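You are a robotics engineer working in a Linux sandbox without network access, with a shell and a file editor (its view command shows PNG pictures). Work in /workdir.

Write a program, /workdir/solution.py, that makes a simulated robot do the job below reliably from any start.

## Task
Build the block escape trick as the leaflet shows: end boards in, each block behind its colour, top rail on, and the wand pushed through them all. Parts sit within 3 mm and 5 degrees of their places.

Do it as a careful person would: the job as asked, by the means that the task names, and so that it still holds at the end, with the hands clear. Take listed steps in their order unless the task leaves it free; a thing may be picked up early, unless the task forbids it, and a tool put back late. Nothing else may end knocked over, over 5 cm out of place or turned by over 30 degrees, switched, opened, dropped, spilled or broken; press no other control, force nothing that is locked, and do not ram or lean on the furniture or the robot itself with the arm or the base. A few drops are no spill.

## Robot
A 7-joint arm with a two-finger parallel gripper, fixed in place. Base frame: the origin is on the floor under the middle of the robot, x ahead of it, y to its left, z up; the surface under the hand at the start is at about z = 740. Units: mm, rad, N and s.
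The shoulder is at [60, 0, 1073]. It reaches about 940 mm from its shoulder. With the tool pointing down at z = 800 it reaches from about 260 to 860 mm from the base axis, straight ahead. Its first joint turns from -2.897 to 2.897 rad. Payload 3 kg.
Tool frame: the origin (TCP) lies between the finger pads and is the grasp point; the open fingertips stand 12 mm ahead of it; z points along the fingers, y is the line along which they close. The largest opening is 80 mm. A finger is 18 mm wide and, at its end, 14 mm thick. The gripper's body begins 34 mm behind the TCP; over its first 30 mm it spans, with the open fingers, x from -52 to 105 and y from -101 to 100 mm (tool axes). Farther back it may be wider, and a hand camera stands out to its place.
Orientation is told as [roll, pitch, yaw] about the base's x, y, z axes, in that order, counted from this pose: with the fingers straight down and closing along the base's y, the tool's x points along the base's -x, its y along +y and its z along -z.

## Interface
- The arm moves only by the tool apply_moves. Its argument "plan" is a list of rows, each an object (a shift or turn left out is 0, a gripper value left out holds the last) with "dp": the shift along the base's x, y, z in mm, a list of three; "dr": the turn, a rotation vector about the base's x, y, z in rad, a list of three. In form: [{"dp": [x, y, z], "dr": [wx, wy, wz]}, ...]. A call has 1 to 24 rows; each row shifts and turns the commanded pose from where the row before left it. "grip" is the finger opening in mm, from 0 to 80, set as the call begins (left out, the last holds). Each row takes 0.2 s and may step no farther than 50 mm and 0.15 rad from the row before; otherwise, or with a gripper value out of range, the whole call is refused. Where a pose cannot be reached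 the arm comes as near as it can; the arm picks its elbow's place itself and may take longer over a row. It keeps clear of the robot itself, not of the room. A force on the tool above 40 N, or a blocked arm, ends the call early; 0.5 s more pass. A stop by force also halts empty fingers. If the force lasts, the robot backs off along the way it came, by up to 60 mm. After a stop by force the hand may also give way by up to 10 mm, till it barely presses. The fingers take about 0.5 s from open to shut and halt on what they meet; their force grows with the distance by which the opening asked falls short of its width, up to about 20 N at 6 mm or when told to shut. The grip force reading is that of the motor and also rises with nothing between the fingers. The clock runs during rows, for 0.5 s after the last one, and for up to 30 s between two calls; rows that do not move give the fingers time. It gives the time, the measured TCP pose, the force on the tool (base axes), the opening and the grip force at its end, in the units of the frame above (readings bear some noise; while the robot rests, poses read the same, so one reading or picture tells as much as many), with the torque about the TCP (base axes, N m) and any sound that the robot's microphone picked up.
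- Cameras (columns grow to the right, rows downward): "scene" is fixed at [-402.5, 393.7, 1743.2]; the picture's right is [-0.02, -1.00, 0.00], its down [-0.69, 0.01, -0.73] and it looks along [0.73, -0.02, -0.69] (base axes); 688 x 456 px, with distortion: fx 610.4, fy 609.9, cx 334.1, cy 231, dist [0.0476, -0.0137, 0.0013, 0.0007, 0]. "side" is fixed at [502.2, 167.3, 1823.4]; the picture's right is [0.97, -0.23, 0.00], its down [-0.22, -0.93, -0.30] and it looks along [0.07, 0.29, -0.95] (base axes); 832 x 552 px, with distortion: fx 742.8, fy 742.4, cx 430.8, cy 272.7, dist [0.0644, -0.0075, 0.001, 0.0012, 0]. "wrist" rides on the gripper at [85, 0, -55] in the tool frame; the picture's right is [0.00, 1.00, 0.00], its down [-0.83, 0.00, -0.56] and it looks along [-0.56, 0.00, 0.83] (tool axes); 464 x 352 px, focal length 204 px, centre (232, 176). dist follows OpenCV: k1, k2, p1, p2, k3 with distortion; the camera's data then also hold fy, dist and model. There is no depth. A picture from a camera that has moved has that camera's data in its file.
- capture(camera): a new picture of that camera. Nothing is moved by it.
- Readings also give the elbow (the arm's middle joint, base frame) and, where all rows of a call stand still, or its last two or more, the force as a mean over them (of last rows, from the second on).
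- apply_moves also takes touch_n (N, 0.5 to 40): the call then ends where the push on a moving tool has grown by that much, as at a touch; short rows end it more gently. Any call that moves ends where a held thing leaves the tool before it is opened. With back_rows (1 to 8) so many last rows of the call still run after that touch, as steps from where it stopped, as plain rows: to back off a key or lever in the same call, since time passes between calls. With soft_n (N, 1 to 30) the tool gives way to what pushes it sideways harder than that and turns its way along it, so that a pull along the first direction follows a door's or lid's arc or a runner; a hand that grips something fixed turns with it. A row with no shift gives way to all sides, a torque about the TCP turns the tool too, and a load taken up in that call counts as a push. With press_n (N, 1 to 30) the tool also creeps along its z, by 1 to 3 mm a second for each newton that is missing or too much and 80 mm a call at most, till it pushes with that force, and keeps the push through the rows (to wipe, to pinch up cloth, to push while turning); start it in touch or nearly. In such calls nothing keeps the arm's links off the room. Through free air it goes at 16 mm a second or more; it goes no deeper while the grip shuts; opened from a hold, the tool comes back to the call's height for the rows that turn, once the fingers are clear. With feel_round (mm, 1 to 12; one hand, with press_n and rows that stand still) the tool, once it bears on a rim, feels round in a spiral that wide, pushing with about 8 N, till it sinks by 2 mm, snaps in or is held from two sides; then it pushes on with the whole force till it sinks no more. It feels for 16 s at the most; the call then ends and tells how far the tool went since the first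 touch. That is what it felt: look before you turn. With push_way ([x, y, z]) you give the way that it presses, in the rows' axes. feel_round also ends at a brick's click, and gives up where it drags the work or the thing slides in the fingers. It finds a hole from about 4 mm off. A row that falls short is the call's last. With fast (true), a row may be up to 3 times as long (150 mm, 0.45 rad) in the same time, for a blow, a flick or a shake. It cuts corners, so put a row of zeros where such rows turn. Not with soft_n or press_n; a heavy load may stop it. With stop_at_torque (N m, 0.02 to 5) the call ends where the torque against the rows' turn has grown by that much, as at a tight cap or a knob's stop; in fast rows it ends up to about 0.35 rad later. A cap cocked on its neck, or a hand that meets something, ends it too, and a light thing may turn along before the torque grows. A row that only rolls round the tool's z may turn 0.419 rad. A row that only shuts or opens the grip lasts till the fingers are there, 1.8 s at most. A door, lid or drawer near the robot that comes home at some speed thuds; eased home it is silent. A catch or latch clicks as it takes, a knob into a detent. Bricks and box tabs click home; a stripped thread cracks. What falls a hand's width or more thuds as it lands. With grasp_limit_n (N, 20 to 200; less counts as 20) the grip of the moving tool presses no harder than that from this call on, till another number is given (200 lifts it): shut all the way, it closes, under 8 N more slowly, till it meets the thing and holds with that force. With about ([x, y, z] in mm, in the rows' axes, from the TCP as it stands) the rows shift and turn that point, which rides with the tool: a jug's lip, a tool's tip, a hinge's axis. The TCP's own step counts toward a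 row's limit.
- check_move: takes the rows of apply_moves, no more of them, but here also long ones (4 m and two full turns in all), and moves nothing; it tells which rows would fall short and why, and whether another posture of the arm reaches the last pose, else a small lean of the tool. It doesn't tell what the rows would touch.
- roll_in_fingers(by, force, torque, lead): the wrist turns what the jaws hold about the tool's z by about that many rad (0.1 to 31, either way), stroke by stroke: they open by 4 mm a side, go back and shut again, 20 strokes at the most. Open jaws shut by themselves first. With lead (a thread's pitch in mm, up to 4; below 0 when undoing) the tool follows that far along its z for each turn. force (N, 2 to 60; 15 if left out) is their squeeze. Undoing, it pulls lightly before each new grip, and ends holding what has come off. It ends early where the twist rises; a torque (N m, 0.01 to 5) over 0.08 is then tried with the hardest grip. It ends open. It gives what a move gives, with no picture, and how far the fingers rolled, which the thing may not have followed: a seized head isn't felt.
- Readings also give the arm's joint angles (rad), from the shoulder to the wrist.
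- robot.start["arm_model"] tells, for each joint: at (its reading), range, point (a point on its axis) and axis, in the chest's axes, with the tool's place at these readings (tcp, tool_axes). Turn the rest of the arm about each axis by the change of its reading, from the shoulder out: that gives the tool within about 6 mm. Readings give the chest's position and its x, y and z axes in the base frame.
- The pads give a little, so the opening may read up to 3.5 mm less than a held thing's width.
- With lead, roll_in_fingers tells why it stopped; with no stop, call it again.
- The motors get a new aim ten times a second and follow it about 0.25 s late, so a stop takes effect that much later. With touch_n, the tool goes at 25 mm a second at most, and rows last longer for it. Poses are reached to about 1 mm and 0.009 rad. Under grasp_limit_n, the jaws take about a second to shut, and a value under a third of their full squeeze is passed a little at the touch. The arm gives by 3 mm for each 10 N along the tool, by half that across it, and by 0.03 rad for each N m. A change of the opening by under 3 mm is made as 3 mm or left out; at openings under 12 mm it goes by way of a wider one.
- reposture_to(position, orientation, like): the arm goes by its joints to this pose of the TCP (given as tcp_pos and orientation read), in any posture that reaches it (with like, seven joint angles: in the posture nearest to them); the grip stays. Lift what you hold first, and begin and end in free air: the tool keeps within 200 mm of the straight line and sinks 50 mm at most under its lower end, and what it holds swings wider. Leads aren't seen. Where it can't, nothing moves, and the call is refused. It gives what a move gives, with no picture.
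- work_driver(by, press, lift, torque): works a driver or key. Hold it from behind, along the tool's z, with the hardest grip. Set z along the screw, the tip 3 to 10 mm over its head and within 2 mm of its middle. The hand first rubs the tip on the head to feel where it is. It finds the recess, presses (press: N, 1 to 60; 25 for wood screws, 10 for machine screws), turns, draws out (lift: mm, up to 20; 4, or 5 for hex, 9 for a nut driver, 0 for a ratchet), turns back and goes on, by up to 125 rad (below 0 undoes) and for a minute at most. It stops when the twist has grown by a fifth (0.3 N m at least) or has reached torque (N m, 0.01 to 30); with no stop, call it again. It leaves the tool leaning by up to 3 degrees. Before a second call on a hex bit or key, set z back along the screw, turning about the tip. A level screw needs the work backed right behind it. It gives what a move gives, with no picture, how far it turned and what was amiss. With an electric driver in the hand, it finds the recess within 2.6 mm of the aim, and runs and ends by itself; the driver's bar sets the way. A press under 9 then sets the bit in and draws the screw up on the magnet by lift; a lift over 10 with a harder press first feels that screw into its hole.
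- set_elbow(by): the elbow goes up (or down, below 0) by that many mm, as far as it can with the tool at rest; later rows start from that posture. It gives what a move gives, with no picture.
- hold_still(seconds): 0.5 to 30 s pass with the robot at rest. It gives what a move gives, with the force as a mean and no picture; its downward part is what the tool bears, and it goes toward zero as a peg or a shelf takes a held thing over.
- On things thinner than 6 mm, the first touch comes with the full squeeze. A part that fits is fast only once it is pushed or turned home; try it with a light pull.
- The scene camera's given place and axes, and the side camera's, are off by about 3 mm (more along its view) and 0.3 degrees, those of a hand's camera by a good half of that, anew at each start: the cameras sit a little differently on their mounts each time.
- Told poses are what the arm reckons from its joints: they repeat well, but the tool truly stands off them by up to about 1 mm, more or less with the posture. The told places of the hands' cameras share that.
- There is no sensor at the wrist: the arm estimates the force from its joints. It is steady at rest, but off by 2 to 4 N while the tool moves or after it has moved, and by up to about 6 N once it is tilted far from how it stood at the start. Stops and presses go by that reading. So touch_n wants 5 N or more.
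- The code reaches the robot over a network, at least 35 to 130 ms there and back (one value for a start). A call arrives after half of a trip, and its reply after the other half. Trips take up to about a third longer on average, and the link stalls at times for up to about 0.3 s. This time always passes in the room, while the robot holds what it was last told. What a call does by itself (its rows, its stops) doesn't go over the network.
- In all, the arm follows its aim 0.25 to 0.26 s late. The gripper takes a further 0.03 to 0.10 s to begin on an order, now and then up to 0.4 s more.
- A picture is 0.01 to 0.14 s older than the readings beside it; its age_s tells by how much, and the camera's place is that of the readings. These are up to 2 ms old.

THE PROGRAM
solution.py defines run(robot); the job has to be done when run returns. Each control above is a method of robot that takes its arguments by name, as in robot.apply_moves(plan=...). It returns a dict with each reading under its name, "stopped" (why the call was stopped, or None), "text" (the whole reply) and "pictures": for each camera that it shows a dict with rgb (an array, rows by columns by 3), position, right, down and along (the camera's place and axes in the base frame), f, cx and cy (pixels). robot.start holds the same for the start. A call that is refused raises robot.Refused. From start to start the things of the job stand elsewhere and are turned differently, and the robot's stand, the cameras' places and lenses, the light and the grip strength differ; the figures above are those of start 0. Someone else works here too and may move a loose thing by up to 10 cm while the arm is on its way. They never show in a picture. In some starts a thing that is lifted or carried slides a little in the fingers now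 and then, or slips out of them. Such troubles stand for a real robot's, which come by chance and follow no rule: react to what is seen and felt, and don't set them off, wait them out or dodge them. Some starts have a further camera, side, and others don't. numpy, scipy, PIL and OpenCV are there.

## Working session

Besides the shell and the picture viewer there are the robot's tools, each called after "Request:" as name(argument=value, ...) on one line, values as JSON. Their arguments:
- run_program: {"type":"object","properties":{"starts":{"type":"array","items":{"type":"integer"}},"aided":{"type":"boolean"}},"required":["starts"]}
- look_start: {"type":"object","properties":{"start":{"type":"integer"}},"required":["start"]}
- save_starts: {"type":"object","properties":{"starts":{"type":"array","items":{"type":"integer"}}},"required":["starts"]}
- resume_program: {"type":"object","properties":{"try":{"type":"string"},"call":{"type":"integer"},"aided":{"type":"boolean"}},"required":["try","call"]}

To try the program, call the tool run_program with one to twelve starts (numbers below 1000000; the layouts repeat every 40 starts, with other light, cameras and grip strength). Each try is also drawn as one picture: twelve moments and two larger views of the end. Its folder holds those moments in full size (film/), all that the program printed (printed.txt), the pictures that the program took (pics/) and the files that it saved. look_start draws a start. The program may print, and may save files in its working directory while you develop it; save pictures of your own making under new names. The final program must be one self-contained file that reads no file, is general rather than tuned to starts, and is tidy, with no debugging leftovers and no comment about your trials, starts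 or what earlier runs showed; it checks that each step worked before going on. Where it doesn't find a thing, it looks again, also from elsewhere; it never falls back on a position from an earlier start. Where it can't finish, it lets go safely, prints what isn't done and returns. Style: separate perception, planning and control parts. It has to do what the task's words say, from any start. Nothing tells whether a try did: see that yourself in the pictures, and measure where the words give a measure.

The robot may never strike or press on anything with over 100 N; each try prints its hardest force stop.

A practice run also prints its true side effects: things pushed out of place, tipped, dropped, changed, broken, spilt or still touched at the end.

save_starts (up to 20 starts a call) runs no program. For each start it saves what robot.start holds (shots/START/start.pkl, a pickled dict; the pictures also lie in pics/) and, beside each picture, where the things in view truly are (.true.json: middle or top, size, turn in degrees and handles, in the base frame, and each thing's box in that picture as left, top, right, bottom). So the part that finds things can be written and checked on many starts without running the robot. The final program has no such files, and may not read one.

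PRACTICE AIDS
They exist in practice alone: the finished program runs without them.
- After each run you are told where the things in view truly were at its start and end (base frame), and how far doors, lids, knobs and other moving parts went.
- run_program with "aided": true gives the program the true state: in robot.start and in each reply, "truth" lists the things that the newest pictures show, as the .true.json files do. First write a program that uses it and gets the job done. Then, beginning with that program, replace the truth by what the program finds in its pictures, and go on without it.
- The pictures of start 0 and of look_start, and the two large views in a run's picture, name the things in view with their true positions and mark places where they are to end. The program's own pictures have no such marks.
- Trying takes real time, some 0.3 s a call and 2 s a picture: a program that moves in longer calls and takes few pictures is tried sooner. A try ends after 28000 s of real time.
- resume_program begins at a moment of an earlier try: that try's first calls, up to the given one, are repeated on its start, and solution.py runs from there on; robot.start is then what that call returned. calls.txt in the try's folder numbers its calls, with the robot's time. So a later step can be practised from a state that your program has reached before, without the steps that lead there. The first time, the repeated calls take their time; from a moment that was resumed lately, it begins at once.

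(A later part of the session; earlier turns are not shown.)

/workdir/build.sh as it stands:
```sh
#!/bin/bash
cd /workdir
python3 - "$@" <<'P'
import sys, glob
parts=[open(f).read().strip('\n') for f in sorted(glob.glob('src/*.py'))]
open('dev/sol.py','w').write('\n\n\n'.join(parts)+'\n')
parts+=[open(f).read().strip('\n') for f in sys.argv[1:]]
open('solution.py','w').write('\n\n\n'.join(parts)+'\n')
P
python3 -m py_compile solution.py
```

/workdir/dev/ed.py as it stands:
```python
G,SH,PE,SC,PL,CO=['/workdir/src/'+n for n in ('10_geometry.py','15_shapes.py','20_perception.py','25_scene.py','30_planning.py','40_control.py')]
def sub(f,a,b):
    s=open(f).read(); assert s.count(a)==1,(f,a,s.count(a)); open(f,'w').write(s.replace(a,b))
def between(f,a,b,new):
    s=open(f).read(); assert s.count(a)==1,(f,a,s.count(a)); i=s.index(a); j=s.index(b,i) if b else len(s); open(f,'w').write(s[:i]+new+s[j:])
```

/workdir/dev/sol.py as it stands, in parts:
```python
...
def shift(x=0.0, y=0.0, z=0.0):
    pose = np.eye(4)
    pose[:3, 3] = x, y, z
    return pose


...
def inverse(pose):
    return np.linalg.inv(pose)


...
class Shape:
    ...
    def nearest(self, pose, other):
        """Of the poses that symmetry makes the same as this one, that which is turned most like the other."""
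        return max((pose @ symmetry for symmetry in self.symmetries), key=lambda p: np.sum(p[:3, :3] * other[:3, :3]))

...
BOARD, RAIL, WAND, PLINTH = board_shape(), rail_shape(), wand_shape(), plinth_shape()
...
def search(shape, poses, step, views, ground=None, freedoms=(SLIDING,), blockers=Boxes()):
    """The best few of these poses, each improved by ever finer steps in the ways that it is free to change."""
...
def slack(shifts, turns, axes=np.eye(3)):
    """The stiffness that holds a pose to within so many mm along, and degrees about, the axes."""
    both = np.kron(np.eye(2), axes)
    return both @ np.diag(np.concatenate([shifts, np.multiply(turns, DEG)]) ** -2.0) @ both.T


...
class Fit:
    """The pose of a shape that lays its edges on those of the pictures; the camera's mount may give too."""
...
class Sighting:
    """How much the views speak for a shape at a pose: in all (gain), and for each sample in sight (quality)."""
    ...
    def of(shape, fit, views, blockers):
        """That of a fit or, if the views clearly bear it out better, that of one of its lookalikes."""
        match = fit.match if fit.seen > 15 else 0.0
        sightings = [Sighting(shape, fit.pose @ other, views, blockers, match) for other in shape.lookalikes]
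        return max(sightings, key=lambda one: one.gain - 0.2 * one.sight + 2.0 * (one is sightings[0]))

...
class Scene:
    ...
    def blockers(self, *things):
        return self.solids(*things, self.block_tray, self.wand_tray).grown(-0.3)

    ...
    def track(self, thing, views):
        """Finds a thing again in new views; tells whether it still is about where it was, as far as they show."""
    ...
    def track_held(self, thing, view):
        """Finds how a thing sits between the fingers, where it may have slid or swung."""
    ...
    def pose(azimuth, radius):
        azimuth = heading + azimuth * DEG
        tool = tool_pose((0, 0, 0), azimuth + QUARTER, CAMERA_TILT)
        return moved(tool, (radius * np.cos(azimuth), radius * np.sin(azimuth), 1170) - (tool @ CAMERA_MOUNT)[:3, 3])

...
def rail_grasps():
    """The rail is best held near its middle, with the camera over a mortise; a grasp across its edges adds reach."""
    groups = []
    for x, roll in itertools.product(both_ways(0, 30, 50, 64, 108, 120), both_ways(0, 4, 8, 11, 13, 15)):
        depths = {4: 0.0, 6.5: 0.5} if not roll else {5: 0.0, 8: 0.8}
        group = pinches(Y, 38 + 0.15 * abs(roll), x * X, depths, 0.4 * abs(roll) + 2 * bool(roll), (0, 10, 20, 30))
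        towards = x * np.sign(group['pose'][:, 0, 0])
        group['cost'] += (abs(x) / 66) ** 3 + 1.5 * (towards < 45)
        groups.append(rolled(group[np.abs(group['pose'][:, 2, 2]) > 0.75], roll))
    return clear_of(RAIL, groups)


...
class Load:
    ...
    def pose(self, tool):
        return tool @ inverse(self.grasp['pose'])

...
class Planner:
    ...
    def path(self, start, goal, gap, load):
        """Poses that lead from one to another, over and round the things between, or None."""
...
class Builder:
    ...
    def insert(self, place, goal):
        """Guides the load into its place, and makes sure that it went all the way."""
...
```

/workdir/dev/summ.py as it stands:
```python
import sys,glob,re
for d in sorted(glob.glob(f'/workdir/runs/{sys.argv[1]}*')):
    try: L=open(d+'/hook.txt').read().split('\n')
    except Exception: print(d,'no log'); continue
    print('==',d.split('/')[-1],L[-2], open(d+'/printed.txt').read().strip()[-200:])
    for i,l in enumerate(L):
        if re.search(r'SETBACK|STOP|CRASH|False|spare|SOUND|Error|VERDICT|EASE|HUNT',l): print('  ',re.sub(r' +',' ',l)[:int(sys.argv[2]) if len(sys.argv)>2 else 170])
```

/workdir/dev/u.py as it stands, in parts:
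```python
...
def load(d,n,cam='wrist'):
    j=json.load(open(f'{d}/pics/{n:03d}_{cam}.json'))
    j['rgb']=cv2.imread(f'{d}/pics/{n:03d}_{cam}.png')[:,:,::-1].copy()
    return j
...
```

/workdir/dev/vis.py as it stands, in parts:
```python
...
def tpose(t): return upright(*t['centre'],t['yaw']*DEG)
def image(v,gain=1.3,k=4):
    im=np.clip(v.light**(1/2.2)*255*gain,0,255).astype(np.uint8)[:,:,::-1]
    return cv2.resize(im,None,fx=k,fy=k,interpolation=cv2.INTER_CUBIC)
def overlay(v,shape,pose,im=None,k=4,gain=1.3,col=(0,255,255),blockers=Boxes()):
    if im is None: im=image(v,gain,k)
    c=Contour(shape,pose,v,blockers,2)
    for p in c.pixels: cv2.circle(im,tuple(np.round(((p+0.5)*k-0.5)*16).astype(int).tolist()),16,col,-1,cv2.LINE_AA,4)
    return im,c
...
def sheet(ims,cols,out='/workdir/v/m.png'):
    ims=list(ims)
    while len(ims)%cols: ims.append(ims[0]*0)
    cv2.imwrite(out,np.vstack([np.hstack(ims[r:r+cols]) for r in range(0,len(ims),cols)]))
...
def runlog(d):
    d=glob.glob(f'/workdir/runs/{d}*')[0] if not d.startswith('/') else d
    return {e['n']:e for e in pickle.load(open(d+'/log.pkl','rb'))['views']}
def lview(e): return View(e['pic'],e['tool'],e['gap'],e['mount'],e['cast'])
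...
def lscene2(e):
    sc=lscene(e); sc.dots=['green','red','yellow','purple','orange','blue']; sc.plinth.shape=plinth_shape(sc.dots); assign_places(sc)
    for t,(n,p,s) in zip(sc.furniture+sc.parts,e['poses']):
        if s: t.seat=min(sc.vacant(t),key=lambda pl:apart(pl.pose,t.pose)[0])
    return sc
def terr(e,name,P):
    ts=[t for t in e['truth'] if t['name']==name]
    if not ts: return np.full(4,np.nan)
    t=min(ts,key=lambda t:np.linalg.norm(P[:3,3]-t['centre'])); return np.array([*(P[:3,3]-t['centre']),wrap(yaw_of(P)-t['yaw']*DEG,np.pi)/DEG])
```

```bash
cd /workdir && python3 dev/summ.py 026 130 | grep -v "SOUND\|SETBACK in move"
```

```text
== 026_start160 [384s c216 p49] cpu 41 
   [280s c161 p38] INSERT r654 tw-83 p-0 ro13 spare end [ 0.8 0.2 -3.1] [0.2 0. 0.1] None [-2.2, -1.3, -0.4]
   [384s c216 p49] VERDICT n 10 worst 1.4 top rail yaw 0 wand [ 0.6 -0.8 0. ]
== 026_start170 [374s c220 p50] cpu 39 
   [374s c220 p50] VERDICT n 10 worst 1.5 purple block yaw 0 wand [ 0.9 -0.3 0. ]
== 026_start171 [560s c308 p65] cpu 83 
   [103s c50 p15] INSERT r617 tw116 p35 ro-0 spare end [-0.4 0.3 -0.5] [-0. 0.1 0.4] None [0.5, -0.6, 5.7]
   [201s c110 p26] INSERT r617 tw172 p10 ro0 spare end [ 0.7 -0.5 -0.8] [0. 0. 0.1] touch [-1.0, -0.2, 0.5]
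   [229s c125 p28] INSERT r589 tw-96 p10 ro0 spare end [-0. -0.1 -0.1] [-0.3 0.1 -0.2] touch [-0.3, -0.5, 0.5]
   [269s c150 p32] STOP stopped in row 10: the held thing left the tool; the commanded pose is now the measured one [] [447.8, 561.5,
   [272s c153 p32] HUNT blue block
   [314s c171 p37] INSERT r560 tw83 p0 ro-0 spare end [-0.2 -0.1 -0.2] [-0.2 0.1 0.3] None [-0.7, -0.5, 4.7]
   [337s c185 p39] INSERT r558 tw69 p-35 ro-0 spare end [0.4 0.3 0.5] [ 0. -0. 0.] touch [0.2, -0.2, 0.8]
   [464s c262 p54] STOP stopped in row 3: the held thing left the tool; the commanded pose is now the measured one [] [724.9, 388.6, 
   [470s c266 p54] HUNT wand
   [532s c295 p63] plinth False [ 0.1 -0.3 0.2] [-0. 0. 0.] q0.09 err [-0.6 0.8 0.5] 0.1
   [560s c308 p65] VERDICT n 10 worst 1.3 purple block yaw 1 wand [-0.6 0.8 0. ]
== 026_start172 [386s c224 p52] cpu 41 
   [188s c107 p26] SETBACK in seize : the blue block could not be gripped felt [ 0.1 0. -0. ] [-0.1 -0.2 0.3] [1.7, 0.6, 1.4] gap 45.
   [194s c110 p27] track blue block False [ 0. -0. 0.] [-0. -0. 0.] q-43/-0.31 err [-15.7 -92.3 -0. ] -13.2 
   [194s c110 p27] SETBACK in approach : the blue block is not where it was 
   [194s c110 p27] HUNT blue block
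   [349s c208 p49] plinth False [ 0.3 0.3 -0.3] [-0. 0. 0.] q0.11 err [ 0.3 0. -0.2] -0.4
   [353s c210 p50] plinth False [-0.2 0.4 0.4] [-0. -0. 0.] q0.11 err [0.4 0.4 0.2] -0.4
   [386s c224 p52] VERDICT n 10 worst 1.0 top rail yaw 1 wand [-0.7 -0.7 0. ]
== 026_start173 [498s c264 p62] cpu 58 
   [48s c21 p10] locate blue block False 
   [48s c21 p10] locate end board False 
   [48s c21 p10] HUNT blue block
   [66s c27 p13] HUNT end board
   [82s c33 p16] track end board False [ 0. 0. -0.] [-0. 0. -0.] q-5/-0.06 err [-135.9 -39.1 -10.6] 1.2 
   [310s c183 p47] EASE {} [-0.1 -0.2 -0.1] 
   [327s c184 p47] EASE {'feel_round': 2} [-1.6 1.1 0. ] 
   [328s c185 p47] SETBACK in insert : the top rail did not go in felt [ 0.1 -0.2 -16.1] [ 0. -0. -0.1] [1.2, -1.7, 1.8] gap 37.6
   [338s c195 p48] EASE {} [ 0.2 -0.3 0. ] 
   [344s c196 p48] EASE {'feel_round': 2} [-1.9 0. -7.3] it sank and bears again, or is held from two sides; 
   [345s c197 p48] SETBACK in insert : the top rail did not go in felt [ 0.5 -0.1 -16.5] [ 0.1 -0. -0. ] [1.6, -1.6, 0.4] gap 37.2
   [354s c205 p49] EASE {} [0.4 0.2 0. ] 
   [370s c206 p49] EASE {'feel_round': 2} [-0.5 -1.6 -0.3] 
   [371s c207 p49] SETBACK in insert : the top rail did not go in felt [ -0.8 -0.4 -16.2] [-0.3 0.1 -0. ] [1.5, -1.5, 0.9] gap 37.2
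   [372s c209 p50] HUNT plinth
   [393s c220 p53] EASE {} [ 0.3 0.1 -2.6] 
   [410s c221 p53] EASE {'feel_round': 2} [-1.9 0.1 -3.5] 
   [498s c264 p62] VERDICT n 10 worst 1.4 top rail yaw 0 wand [-0.2 -1. 0. ]
== 026_start174 [408s c240 p53] cpu 44 
   [210s c121 p29] STOP stopped in row 3: the held thing left the tool; the commanded pose is now the measured one [] [623.4, 106.8, 
   [215s c125 p29] HUNT orange block
   [408s c240 p53] VERDICT n 10 worst 1.1 purple block yaw 0 wand [ 0. -0. 0.]
== 026_start175 [383s c223 p53] cpu 44 
   [104s c51 p15] EASE {} [ 0.1 0. -2.1] 
   [110s c52 p15] EASE {'feel_round': 2} [-2.9 -2.5 -8.8] it sank and bears again, or is held from two sides; 
   [204s c118 p29] track orange block False [0. 0. 0.] [-0. -0. 0.] q-49/-0.35 err [ 36.2 -44.2 -0.3] 0.0 
   [204s c118 p29] SETBACK in approach : the orange block is not where it was 
   [206s c119 p29] STOP None ['out of reach, approached as far as the arm can: row 1'] [363.9, 651.8, 837.6] [-0.9, -0.5, 1.2] 45.8 [
   [206s c119 p29] HUNT orange block
   [257s c157 p38] track purple block False [0. 0. 0.] [ 0. 0. -0.] q-7/-0.08 err [ 0.6 -0.6 0.3] 0.3 SEAT [0. 0. 0.] [ 0. 0. -0.]
   [383s c223 p53] VERDICT n 10 worst 1.0 black wand yaw 1 wand [0.9 0.4 0. ]
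== 026_start176 [348s c210 p47] cpu 36 
   [163s c98 p24] EASE {} [ 0.2 0.1 -3.8] 
   [348s c210 p47] VERDICT n 10 worst 1.4 black wand yaw 0 wand [-0.5 -1.3 0. ]
== 026_start177 [374s c213 p48] cpu 40 
   [91s c40 p14] locate green block False 
   [178s c97 p24] EASE {} [-0.1 -0.1 -2.7] 
   [374s c213 p48] VERDICT n 10 worst 1.2 purple block yaw 1 wand [-1. -0.2 0. ]
== 026_start178 [368s c217 p50] cpu 40 
   [52s c22 p10] locate blue block False 
   [52s c22 p10] HUNT blue block
   [112s c57 p18] EASE {} [-0.3 0.1 -0.3] 
   [115s c58 p18] EASE {'feel_round': 2} [ 0.2 0.1 -11. ] it sank and bears again, or is held from two sides; 
   [230s c136 p33] EASE {} [-0.1 0.2 -3.9] 
   [256s c153 p36] EASE {} [-0.2 0. -4. ] 
   [368s c217 p50] VERDICT n 10 worst 1.5 end board yaw 1 wand [0. 0. 0.]
```

```bash
cd /workdir && sed 's/  */ /g' runs/026_start173/hook.txt | awk -F'[][s ]' '{t=$2+0} (t>=275&&t<=425)' | cut -c1-190; sed 's/  */ /g' runs/026_start173/hook.txt | grep "end board" | cut -c1-190 | tail -14
```

```text
[275s c162 p43] plinth True [ 0.3 0. -0.2] [-0. -0. -0.] q0.39 err [-1.8 1.2 -0.3] 0.3
[275s c162 p43] track purple block True [0.2 0.7 0.1] [ 0. 0. -0.] q4/0.05 err [-1.4 0.9 -0.2] 0.3 SEAT [0.2 0.7 0.1] [ 0. 0. -0.]
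[275s c162 p43] INSPECT
[284s c166 p45] plinth True [-0.8 0.5 0.9] [ 0. 0. -0.1] q0.35 err [-0.9 0.9 0.5] 0.3
[284s c166 p45] track yellow block True [0.3 0.6 0.1] [ 0. -0. -0.7] q124/0.62 err [-0.9 0.7 0.3] -0.6 SEAT [ 0.9 0.5 -0.2] [-0. -0. -0.9]
[284s c166 p45] track red block True [ 0.5 -0.2 -0.1] [ 0. -0. -1.5] q115/0.57 err [-1.5 1. 0.3] -1.2 SEAT [ 0.8 0.3 -0.2] [ 0. 0. -1.5]
[284s c166 p45] track green block True [ 0.6 -0.2 -0.2] [ 0. 0. -1.7] q72/0.33 err [-1.8 0.5 0.1] -1.4 SEAT [ 0.2 -0.1 -0.2] [ 0. 0. -1.6]
[284s c166 p45] track blue block True [ 0.4 -0. -0.6] [0.1 0.1 0.2] q82/0.38 err [-1.2 0.1 0.3] -0.1 SEAT [ 0.2 0.2 -0.4] [0. 0.1 0.7]
[284s c166 p45] track orange block True [ 0.5 0. -0.6] [ 0.1 0.1 -0.4] q85/0.39 err [-0.7 0.2 0.3] 0.1 SEAT [-0. 0.1 -0.3] [ 0. 0.1 -0.1]
[284s c166 p45] track purple block True [ 0.1 0.1 -0.3] [-0. 0. 0.1] q57/0.28 err [-0.5 0.5 0.3] 0.3 SEAT [ 0.2 0.8 -0.2] [-0. 0.1 0. ]
[284s c166 p45] track end board True [0.3 0.1 0.1] [ 0.1 0. -0.6] q33/0.22 err [-0.6 0.1 1.1] -0.3 SEAT [ 0.6 -0.3 0.3] [ 0. 0.1 -0.5]
[284s c166 p45] track end board True [0.1 0.2 1.4] [-0.1 -0.1 -1.8] q32/0.20 err [-0.9 1.1 1. ] -0.7 SEAT [ 0.3 -0.4 0.8] [-0.1 -0.1 -0.9]
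[289s c168 p46] track top rail True [ 2.8 3.9 -3.5] [-0.7 0.2 0.9] q60/0.47 err [-4. 3.1 -2.4] -0.0 
[294s c171 p46] SEIZE top rail w38 gap52 at [-0. 0. 6.5] r781 tw109 p0 ro-1 read 37.6 off [0.2 0. 0.4] [0. 0.1 0. ]
[300s c175 p47] held top rail True [ 0. -0.3 1.7] [-0. 0. 0.1] q27/0.46 err [-4.9 0.2 -0.6] 0.5
[300s c175 p47] plinth True [ 0. -0.5 -0.3] [-0. -0. -0.] q0.45 err [-1. 1.4 0.3] 0.2
[307s c181 p47] touch [ 0.4 -0.5 -15.7] [-0.2 0.2 0.1] [1.6, -1.3, 2.0]
[308s c182 p47] touch [ 0.1 -0.2 -16.1] [ 0. -0. -0.1] [1.2, -1.7, 1.8]
[310s c183 p47] EASE {} [-0.1 -0.2 -0.1] 
[327s c184 p47] EASE {'feel_round': 2} [-1.6 1.1 0. ] 
[328s c185 p47] SETBACK in insert : the top rail did not go in felt [ 0.1 -0.2 -16.1] [ 0. -0. -0.1] [1.2, -1.7, 1.8] gap 37.6
[329s c186 p47] REBASE [ 0.2 -0.1 2.2] [-0.2 -0.3 1. ]
[329s c187 p48] held top rail True [-0. -0.3 0.6] [-0. -0.1 -0. ] q23/0.44 err [-4.7 0.7 0.4] 0.2
[329s c187 p48] plinth True [-0. -0.4 0. ] [-0. -0. -0.] q0.47 err [-1. 1.8 0.3] 0.2
[335s c193 p48] touch [ -0.1 -0.7 -17.2] [ 0. 0.2 -0.3] [1.9, -1.7, 0.4]
[337s c194 p48] touch [ 0.5 -0.1 -16.5] [ 0.1 -0. -0. ] [1.6, -1.6, 0.4]
[338s c195 p48] EASE {} [ 0.2 -0.3 0. ] 
[344s c196 p48] EASE {'feel_round': 2} [-1.9 0. -7.3] it sank and bears again, or is held from two sides; 
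[345s c197 p48] SETBACK in insert : the top rail did not go in felt [ 0.5 -0.1 -16.5] [ 0.1 -0. -0. ] [1.6, -1.6, 0.4] gap 37.2
[346s c199 p49] held top rail True [-0. 0.2 -0.2] [0. 1.4 0.1] q25/0.42 err [-5. 0.7 -0.3] 0.2
[346s c199 p49] plinth True [-0. 0.3 0.1] [ 0. -0. -0.] q0.38 err [-0.9 1.5 0.4] 0.2
[350s c203 p49] touch [ 0.3 -0.2 -16.8] [ 0.2 -0.3 -0.1] [1.1, -1.6, 1.2]
[352s c204 p49] touch [ -0.8 -0.4 -16.2] [-0.3 0.1 -0. ] [1.5, -1.5, 0.9]
[354s c205 p49] EASE {} [0.4 0.2 0. ] 
[370s c206 p49] EASE {'feel_round': 2} [-0.5 -1.6 -0.3] 
[371s c207 p49] SETBACK in insert : the top rail did not go in felt [ -0.8 -0.4 -16.2] [-0.3 0.1 -0. ] [1.5, -1.5, 0.9] gap 37.2
[372s c208 p49] REBASE [-0.4 -0.1 2. ] [-0. -0.3 0.6]
[372s c209 p50] held top rail True [0. 0.2 0.5] [ 0. -0.1 -0.2] q24/0.42 err [-5.2 0.2 0.6] 0.4
[372s c209 p50] plinth True [ 0.1 -0. -0.1] [-0. -0. -0.] q0.44 err [-1.1 1.5 0.3] 0.1
[372s c209 p50] HUNT plinth
[381s c213 p52] locate plinth True [386.7 417.3 755.5] q105/0.46 err [-1.3 0.3 0.5] 0.3
[385s c215 p53] held top rail True [-0. -0.3 -0.2] [-0. -0. -0.] q22/0.38 err [-4.9 0.5 0.1] 0.0
[385s c215 p53] plinth True [-0. -1.1 0.2] [-0. 0. -0.] q0.30 err [-1.5 1.3 0.6] 0.3
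[389s c218 p53] touch [ 0.1 -0.2 -15.4] [ 0.1 -0.3 0.3] [1.6, -2.6, -1.9]
[391s c219 p53] touch [-0.6 -0.2 -8.8] [-0.3 -0.1 -0.1] [1.8, -1.2, -0.2]
[393s c220 p53] EASE {} [ 0.3 0.1 -2.6] 
[410s c221 p53] EASE {'feel_round': 2} [-1.9 0.1 -3.5] 
[410s c221 p53] INSERT r531 tw139 p-1 ro-0 mouth [ 0. 0.1 -0.3] [ 0.1 -0.2 0.2] -> [ 0. 0.1 -0.3] [ 0.1 -0.2 0.2] n0 end [ 3. -0.9 0.2] [ 0.1 -1.1 -0.8] None [1.7, -1.8, 3.7]
[412s c223 p53] REBASE [-0.3 0.3 2. ] [ 0.3 -0.1 2.6]
[412s c224 p54] plinth True [ 0. 0.1 -0.6] [-0. 0. 0.1] q0.35 err [-1.5 1.2 0.1] 0.3
[412s c224 p54] track top rail True [-0.5 0.2 0.1] [ 0. 0. -0.4] q43/0.37 err [-1.8 1.1 -0.2] -0.1 SEAT [-0.5 0.2 0.1] [ 0. 0. -0.4]
[422s c227 p55] track wand True [ 0.6 0.7 -0.2] [ 0. 0. -0.1] q75/0.34 err [-1.3 1.4 0.1] 0.1 
[72s c31 p15] locate end board True [161.1 707.9 763.4] q44/0.32 err [-135.9 -39.1 -10.6] 1.2
[82s c33 p16] track end board False [ 0. 0. -0.] [-0. 0. -0.] q-5/-0.06 err [-135.9 -39.1 -10.6] 1.2 
[87s c37 p18] locate end board True [353.1 690.9 775. ] q61/0.26 err [-0.9 -0.1 1. ] 0.3
[97s c39 p19] track end board True [ 0.2 -0.1 -0.1] [ 0. -0.1 0. ] q30/0.37 err [-1. 0.1 0.9] 0.4 
[101s c41 p20] track end board True [ 0.4 -0.8 -0.5] [ 0. -0.2 0.3] q34/0.29 err [-2.1 0.3 -0.4] 0.8 
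[106s c44 p20] SEIZE end board w44 gap58 at [-0. 0. 6.] r783 tw64 p-0 ro-0 read 43.6 off [-0. 0. -0.1] [ 0. -0.1 0. ]
[112s c48 p21] held end board True [-1.1 0. 0.5] [ 0.3 0.5 -0.1] q35/0.36 err [-1.3 0.5 -0.2] 0.3
[120s c54 p22] track end board True [ 0.3 -0.4 0.2] [-0. 0.1 0.1] q16/0.16 err [-1.2 0.4 0.3] 0.5 SEAT [ 0.3 -0.4 0.2] [-0. 0.1 0.1]
[123s c56 p23] track end board True [ 0.1 -0.2 0.3] [-0. 0. 0.] q32/0.39 err [-0.9 0.3 1.2] 0.4 
[128s c59 p23] SEIZE end board w12 gap26 at [0. 0. 9.] r751 tw159 p-0 ro0 read 11.6 off [-0.1 0. 0.2] [0. 0. 0.]
[134s c63 p24] held end board True [ 0.4 0.5 -0.3] [-0.2 0.4 0. ] q17/0.33 err [-1.1 1. -0.7] 0.2
[143s c69 p25] track end board True [ 0.2 -0.6 -0.7] [-0. -0. 0.8] q31/0.45 err [-1.3 1.1 -0.8] 1.1 SEAT [ 0.2 -0.6 -0.7] [-0. -0. 0.8]
[284s c166 p45] track end board True [0.3 0.1 0.1] [ 0.1 0. -0.6] q33/0.22 err [-0.6 0.1 1.1] -0.3 SEAT [ 0.6 -0.3 0.3] [ 0. 0.1 -0.5]
[284s c166 p45] track end board True [0.1 0.2 1.4] [-0.1 -0.1 -1.8] q32/0.20 err [-0.9 1.1 1. ] -0.7 SEAT [ 0.3 -0.4 0.8] [-0.1 -0.1 -0.9]
```

```bash
cd /workdir/dev && cat > t66.py <<'P'
from vis import *
L=runlog('026_start173'); ims=[]
for n in (46,47):
    e=L[n]; v=lview(e); sc=lscene2(e)
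    T=tpose([t for t in e['truth'] if t['name']=='top rail'][0]); T=RAIL.nearest(T,sc.rail.pose)
    if n==46: sc.track(sc.rail,[v])
    else: sc.track_held(sc.rail,v)
    print(n,sc.rail.pose[:3,3]-T[:3,3], inverse(v.tool)@sc.rail.pose[:,3])
    im=image(v,1.3,2); overlay(v,RAIL,sc.rail.pose,im,2,blockers=sc.blockers(sc.rail)); ims.append(im)
    for dx in range(-6,7,1):
        P=sc.rail.pose@shift(dx); f=Fit(RAIL,P,[v],slack((0.1,1,1),(0.5,0.7,0.3),P[:3,:3]),sc.blockers(sc.rail),1.5); s=Sighting.of(RAIL,f,[v],sc.blockers(sc.rail))
        print('  ',dx,(f.pose[:3,3]-T[:3,3]).round(1),'q%.2f m%.2f'%(s.quality,s.match))
sheet(ims,1)
P
python3 t66.py
```

```text
46 [-4.01  3.14 -2.39] [-2.34  3.27 80.32  1.  ]
   -6 [ 0.4 -0.9 -1.4] q0.49 m0.76
   -5 [-0.3 -0.2 -1.6] q0.49 m0.79
   -4 [-1.1  0.4 -1.7] q0.48 m0.82
   -3 [-1.8  1.1 -1.9] q0.48 m0.84
   -2 [-2.5  1.8 -2.1] q0.47 m0.85
   -1 [-3.3  2.5 -2.3] q0.47 m0.86
   0 [-4.   3.1 -2.4] q0.47 m0.86
   1 [-4.7  3.8 -2.7] q0.46 m0.85
   2 [-5.5  4.5 -2.9] q0.47 m0.85
   3 [-6.2  5.2 -3. ] q0.48 m0.85
   4 [-6.9  5.9 -3.2] q0.48 m0.83
   5 [-7.7  6.5 -3.3] q0.47 m0.81
   6 [-8.4  7.2 -3.5] q0.48 m0.80
47 [-4.92  0.2  -0.64] [-0.18 -0.26  4.44  1.  ]
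   -6 [ 1.   1.4 -0.4] q0.46 m0.78
   -5 [-0.   1.2 -0.4] q0.45 m0.80
   -4 [-1.   1.  -0.4] q0.45 m0.76
   -3 [-2.   0.8 -0.4] q0.48 m0.77
   -2 [-3.   0.6 -0.4] q0.48 m0.77
   -1 [-3.9  0.4 -0.3] q0.47 m0.79
   0 [-4.9  0.2 -0.4] q0.46 m0.79
   1 [-5.9 -0.  -0.4] q0.47 m0.78
   2 [-6.9 -0.2 -0.4] q0.48 m0.80
   3 [-7.9 -0.4 -0.4] q0.48 m0.76
   4 [-8.8 -0.6 -0.4] q0.50 m0.77
   5 [-9.8 -0.8 -0.4] q0.48 m0.77
   6 [-10.8  -1.   -0.3] q0.49 m0.79
```

View /workdir/v/m.png

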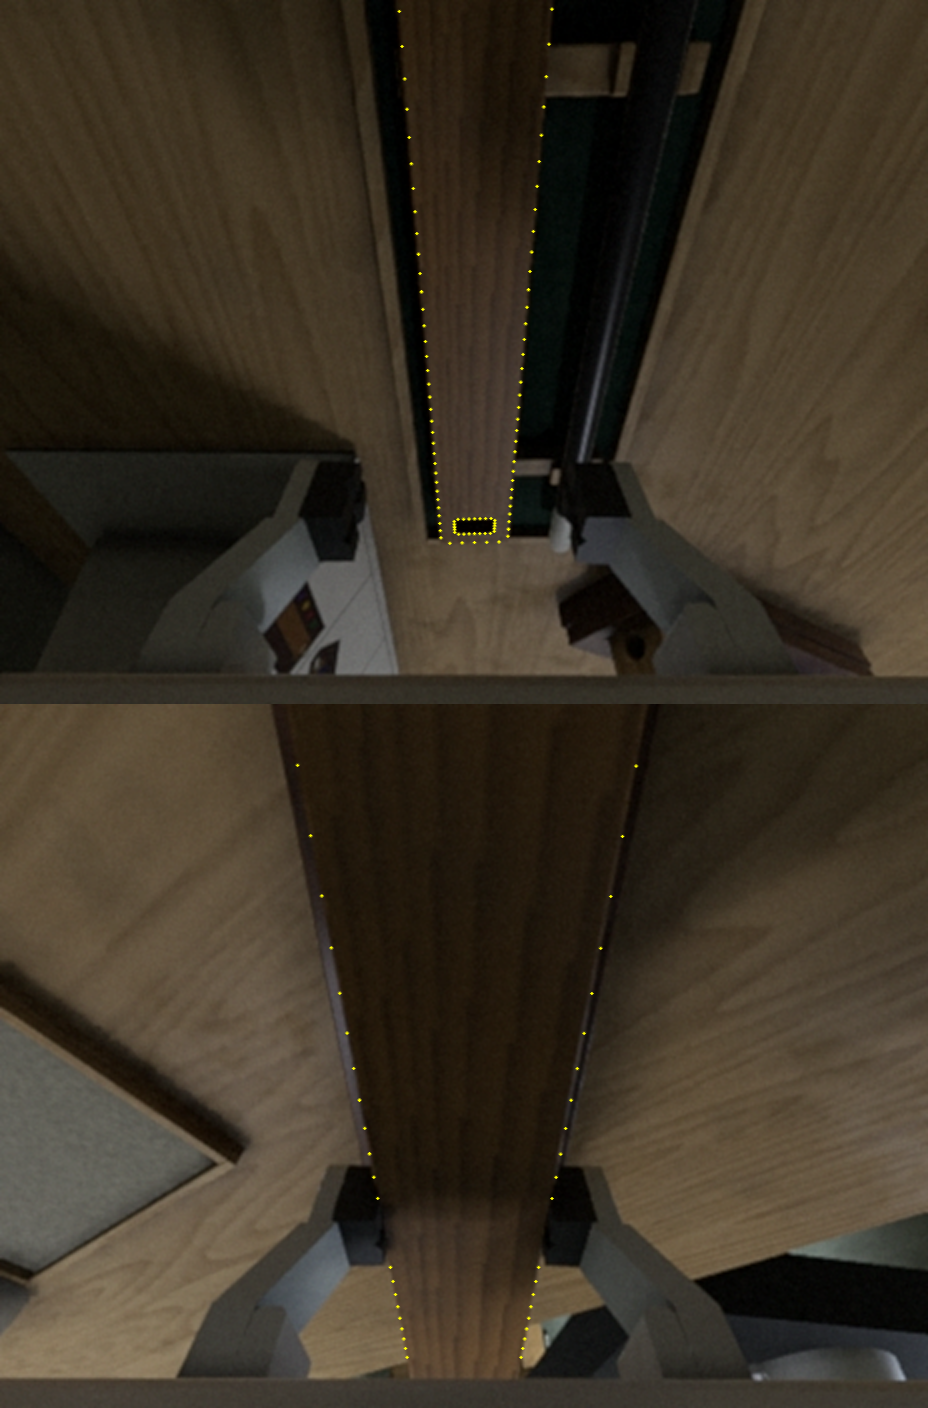

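```bash
cd /workdir/dev && cat > t67.py <<'P'
from vis import *
rows=[]
for d in sorted(glob.glob('/workdir/runs/0[12]*/log.pkl')):
    if int(d.split('/')[3][:3])<15: continue
    D=pickle.load(open(d,'rb')); s=int(re.search(r'start(\d+)',d).group(1))
    ev=[e for e in D['events'] if e['name']=='top rail']
    V={v['n']:v for v in D['views']}
    for i,e in enumerate(ev):
        if e['kind'] in('in','miss') and not e.get('spare') and e['misses']==0:
            v=V[e['pic']]
            if not v['load']: continue
            g=v['load'][1]; tow=g[0,3]*np.sign(g[0,0])
            h=[x for x in ev[:i] if x['kind']=='held'][-1]; p=[x for x in D['events'] if x['kind']=='plinth' and x['pic']<=e['pic']][-1]
            er=terr(v,'top rail',h['pose']); ep=terr(v,'weighted plinth',p['pose'])
            al=(er[:3]-ep[:3])@h['pose'][:3,:3]
            rows.append((round(tow),s,e['kind'],al[0],al[1],np.degrees(np.arcsin(g[0,2]))*np.sign(g[0,0])))
rows.sort()
for r in rows: print('%d s%d %s %.1f %.1f p%.0f'%r,end=' | ')
P
python3 t67.py
```

```text
-32 s90 in -0.1 -0.4 p10 | -31 s90 in 1.5 0.3 p10 | 0 s93 in 1.8 0.8 p0 | 0 s134 in -3.9 -1.4 p-0 | 0 s173 miss 4.1 0.3 p0 | 30 s94 in -0.4 0.4 p0 | 30 s94 in -0.2 0.9 p0 | 30 s174 in 0.2 -0.6 p0 | 49 s86 in 0.1 -0.0 p0 | 49 s89 in -0.2 0.1 p-0 | 49 s101 in -0.4 -0.5 p0 | 49 s107 in -0.9 0.6 p0 | 49 s177 in -0.3 -0.2 p0 | 50 s81 in -1.5 0.2 p0 | 50 s82 in -0.2 -0.1 p-0 | 50 s83 miss -0.9 0.4 p-0 | 50 s84 in -1.1 -0.0 p-0 | 50 s85 in -0.3 0.5 p-0 | 50 s87 in -0.7 0.7 p-0 | 50 s88 in -0.5 -0.1 p-0 | 50 s91 in -0.6 0.3 p-0 | 50 s92 in -0.7 -0.0 p-0 | 50 s97 in -0.6 -0.2 p-0 | 50 s98 in -2.0 0.7 p-0 | 50 s99 in -0.4 0.5 p-0 | 50 s100 in -1.1 0.7 p-0 | 50 s102 in 0.1 -0.7 p-0 | 50 s102 in 0.9 -0.2 p0 | 50 s103 in -0.2 0.1 p-0 | 50 s104 in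 0.4 -0.5 p0 | 50 s105 in -0.4 0.2 p0 | 50 s108 in 0.3 -0.2 p-0 | 50 s109 in 1.1 -0.3 p-0 | 50 s111 in -0.7 -0.8 p0 | 50 s113 in -0.9 0.6 p0 | 50 s116 in -0.5 -0.2 p0 | 50 s117 in 0.0 -0.7 p-0 | 50 s118 in 0.1 -0.1 p-0 | 50 s119 in -0.5 0.3 p0 | 50 s121 in 0.1 0.6 p0 | 50 s148 in -0.5 0.7 p0 | 50 s148 in 0.2 0.0 p0 | 50 s155 in -1.0 0.8 p0 | 50 s158 in -0.2 0.2 p0 | 50 s161 in -0.3 -0.8 p-0 | 50 s162 in -0.7 -1.0 p0 | 50 s163 in -0.5 -0.5 p0 | 50 s164 in -1.9 0.6 p0 | 50 s166 in 0.3 0.4 p-0 | 50 s167 in -0.9 -0.2 p-0 | 50 s168 in -0.1 -0.7 p-0 | 50 s169 in -0.8 -0.5 p-0 | 50 s170 in -1.6 0.7 p-0 | 50 s171 in -0.7 0.1 p0 | 50 s172 in -1.3 -0.0 p-0 | 50 s176 in -0.6 0.6 p0 | 50 s178 in -0.9 0.1 p-0 | 51 s80 in 0.1 0.2 p0 | 51 s89 in -1.5 0.9 p0 | 51 s95 in -0.8 -0.5 p-10 | 51 s96 in 0.2 0.2 p0 | 51 s101 in -2.7 0.7 p0 | 51 s108 in -0.2 -0.6 p0 | 51 s108 in 0.7 0.4 p-0 | 51 s112 in 0.0 0.2 p-10 | 51 s114 in -1.6 -0.4 p0 | 51 s115 in -1.8 0.4 p-0 | 51 s160 in -1.2 0.4 p-0 | 51 s165 in 0.5 0.2 p-0 | 64 s135 in -0.3 -1.2 p-0 | 64 s175 in -0.3 0.0 p-0 | 65 s106 in -0.8 0.4 p-10 | 65 s110 in 1.1 0.6 p-10 | 66 s106 in -0.5 0.8 p-10 | 
```

```bash
cd /workdir && python3 - <<'P'
import sys; sys.path.insert(0,'/workdir/dev')
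from ed import *
sub(PL,"(abs(x) / 66) ** 3 + 1.5 * (towards < 45)","(abs(x) / 66) ** 3 + 1.5 * (towards < 45) + 2.5 * (x == 0)")
sub(PL,'"""The rail is best held near its middle, with the camera over a mortise; a grasp across its edges adds reach."""','"""The rail is best held near its middle, yet with a mortise in sight; a grasp across its edges adds reach."""')
P
./build.sh dev/hook.py
```

```text
(no output)
```

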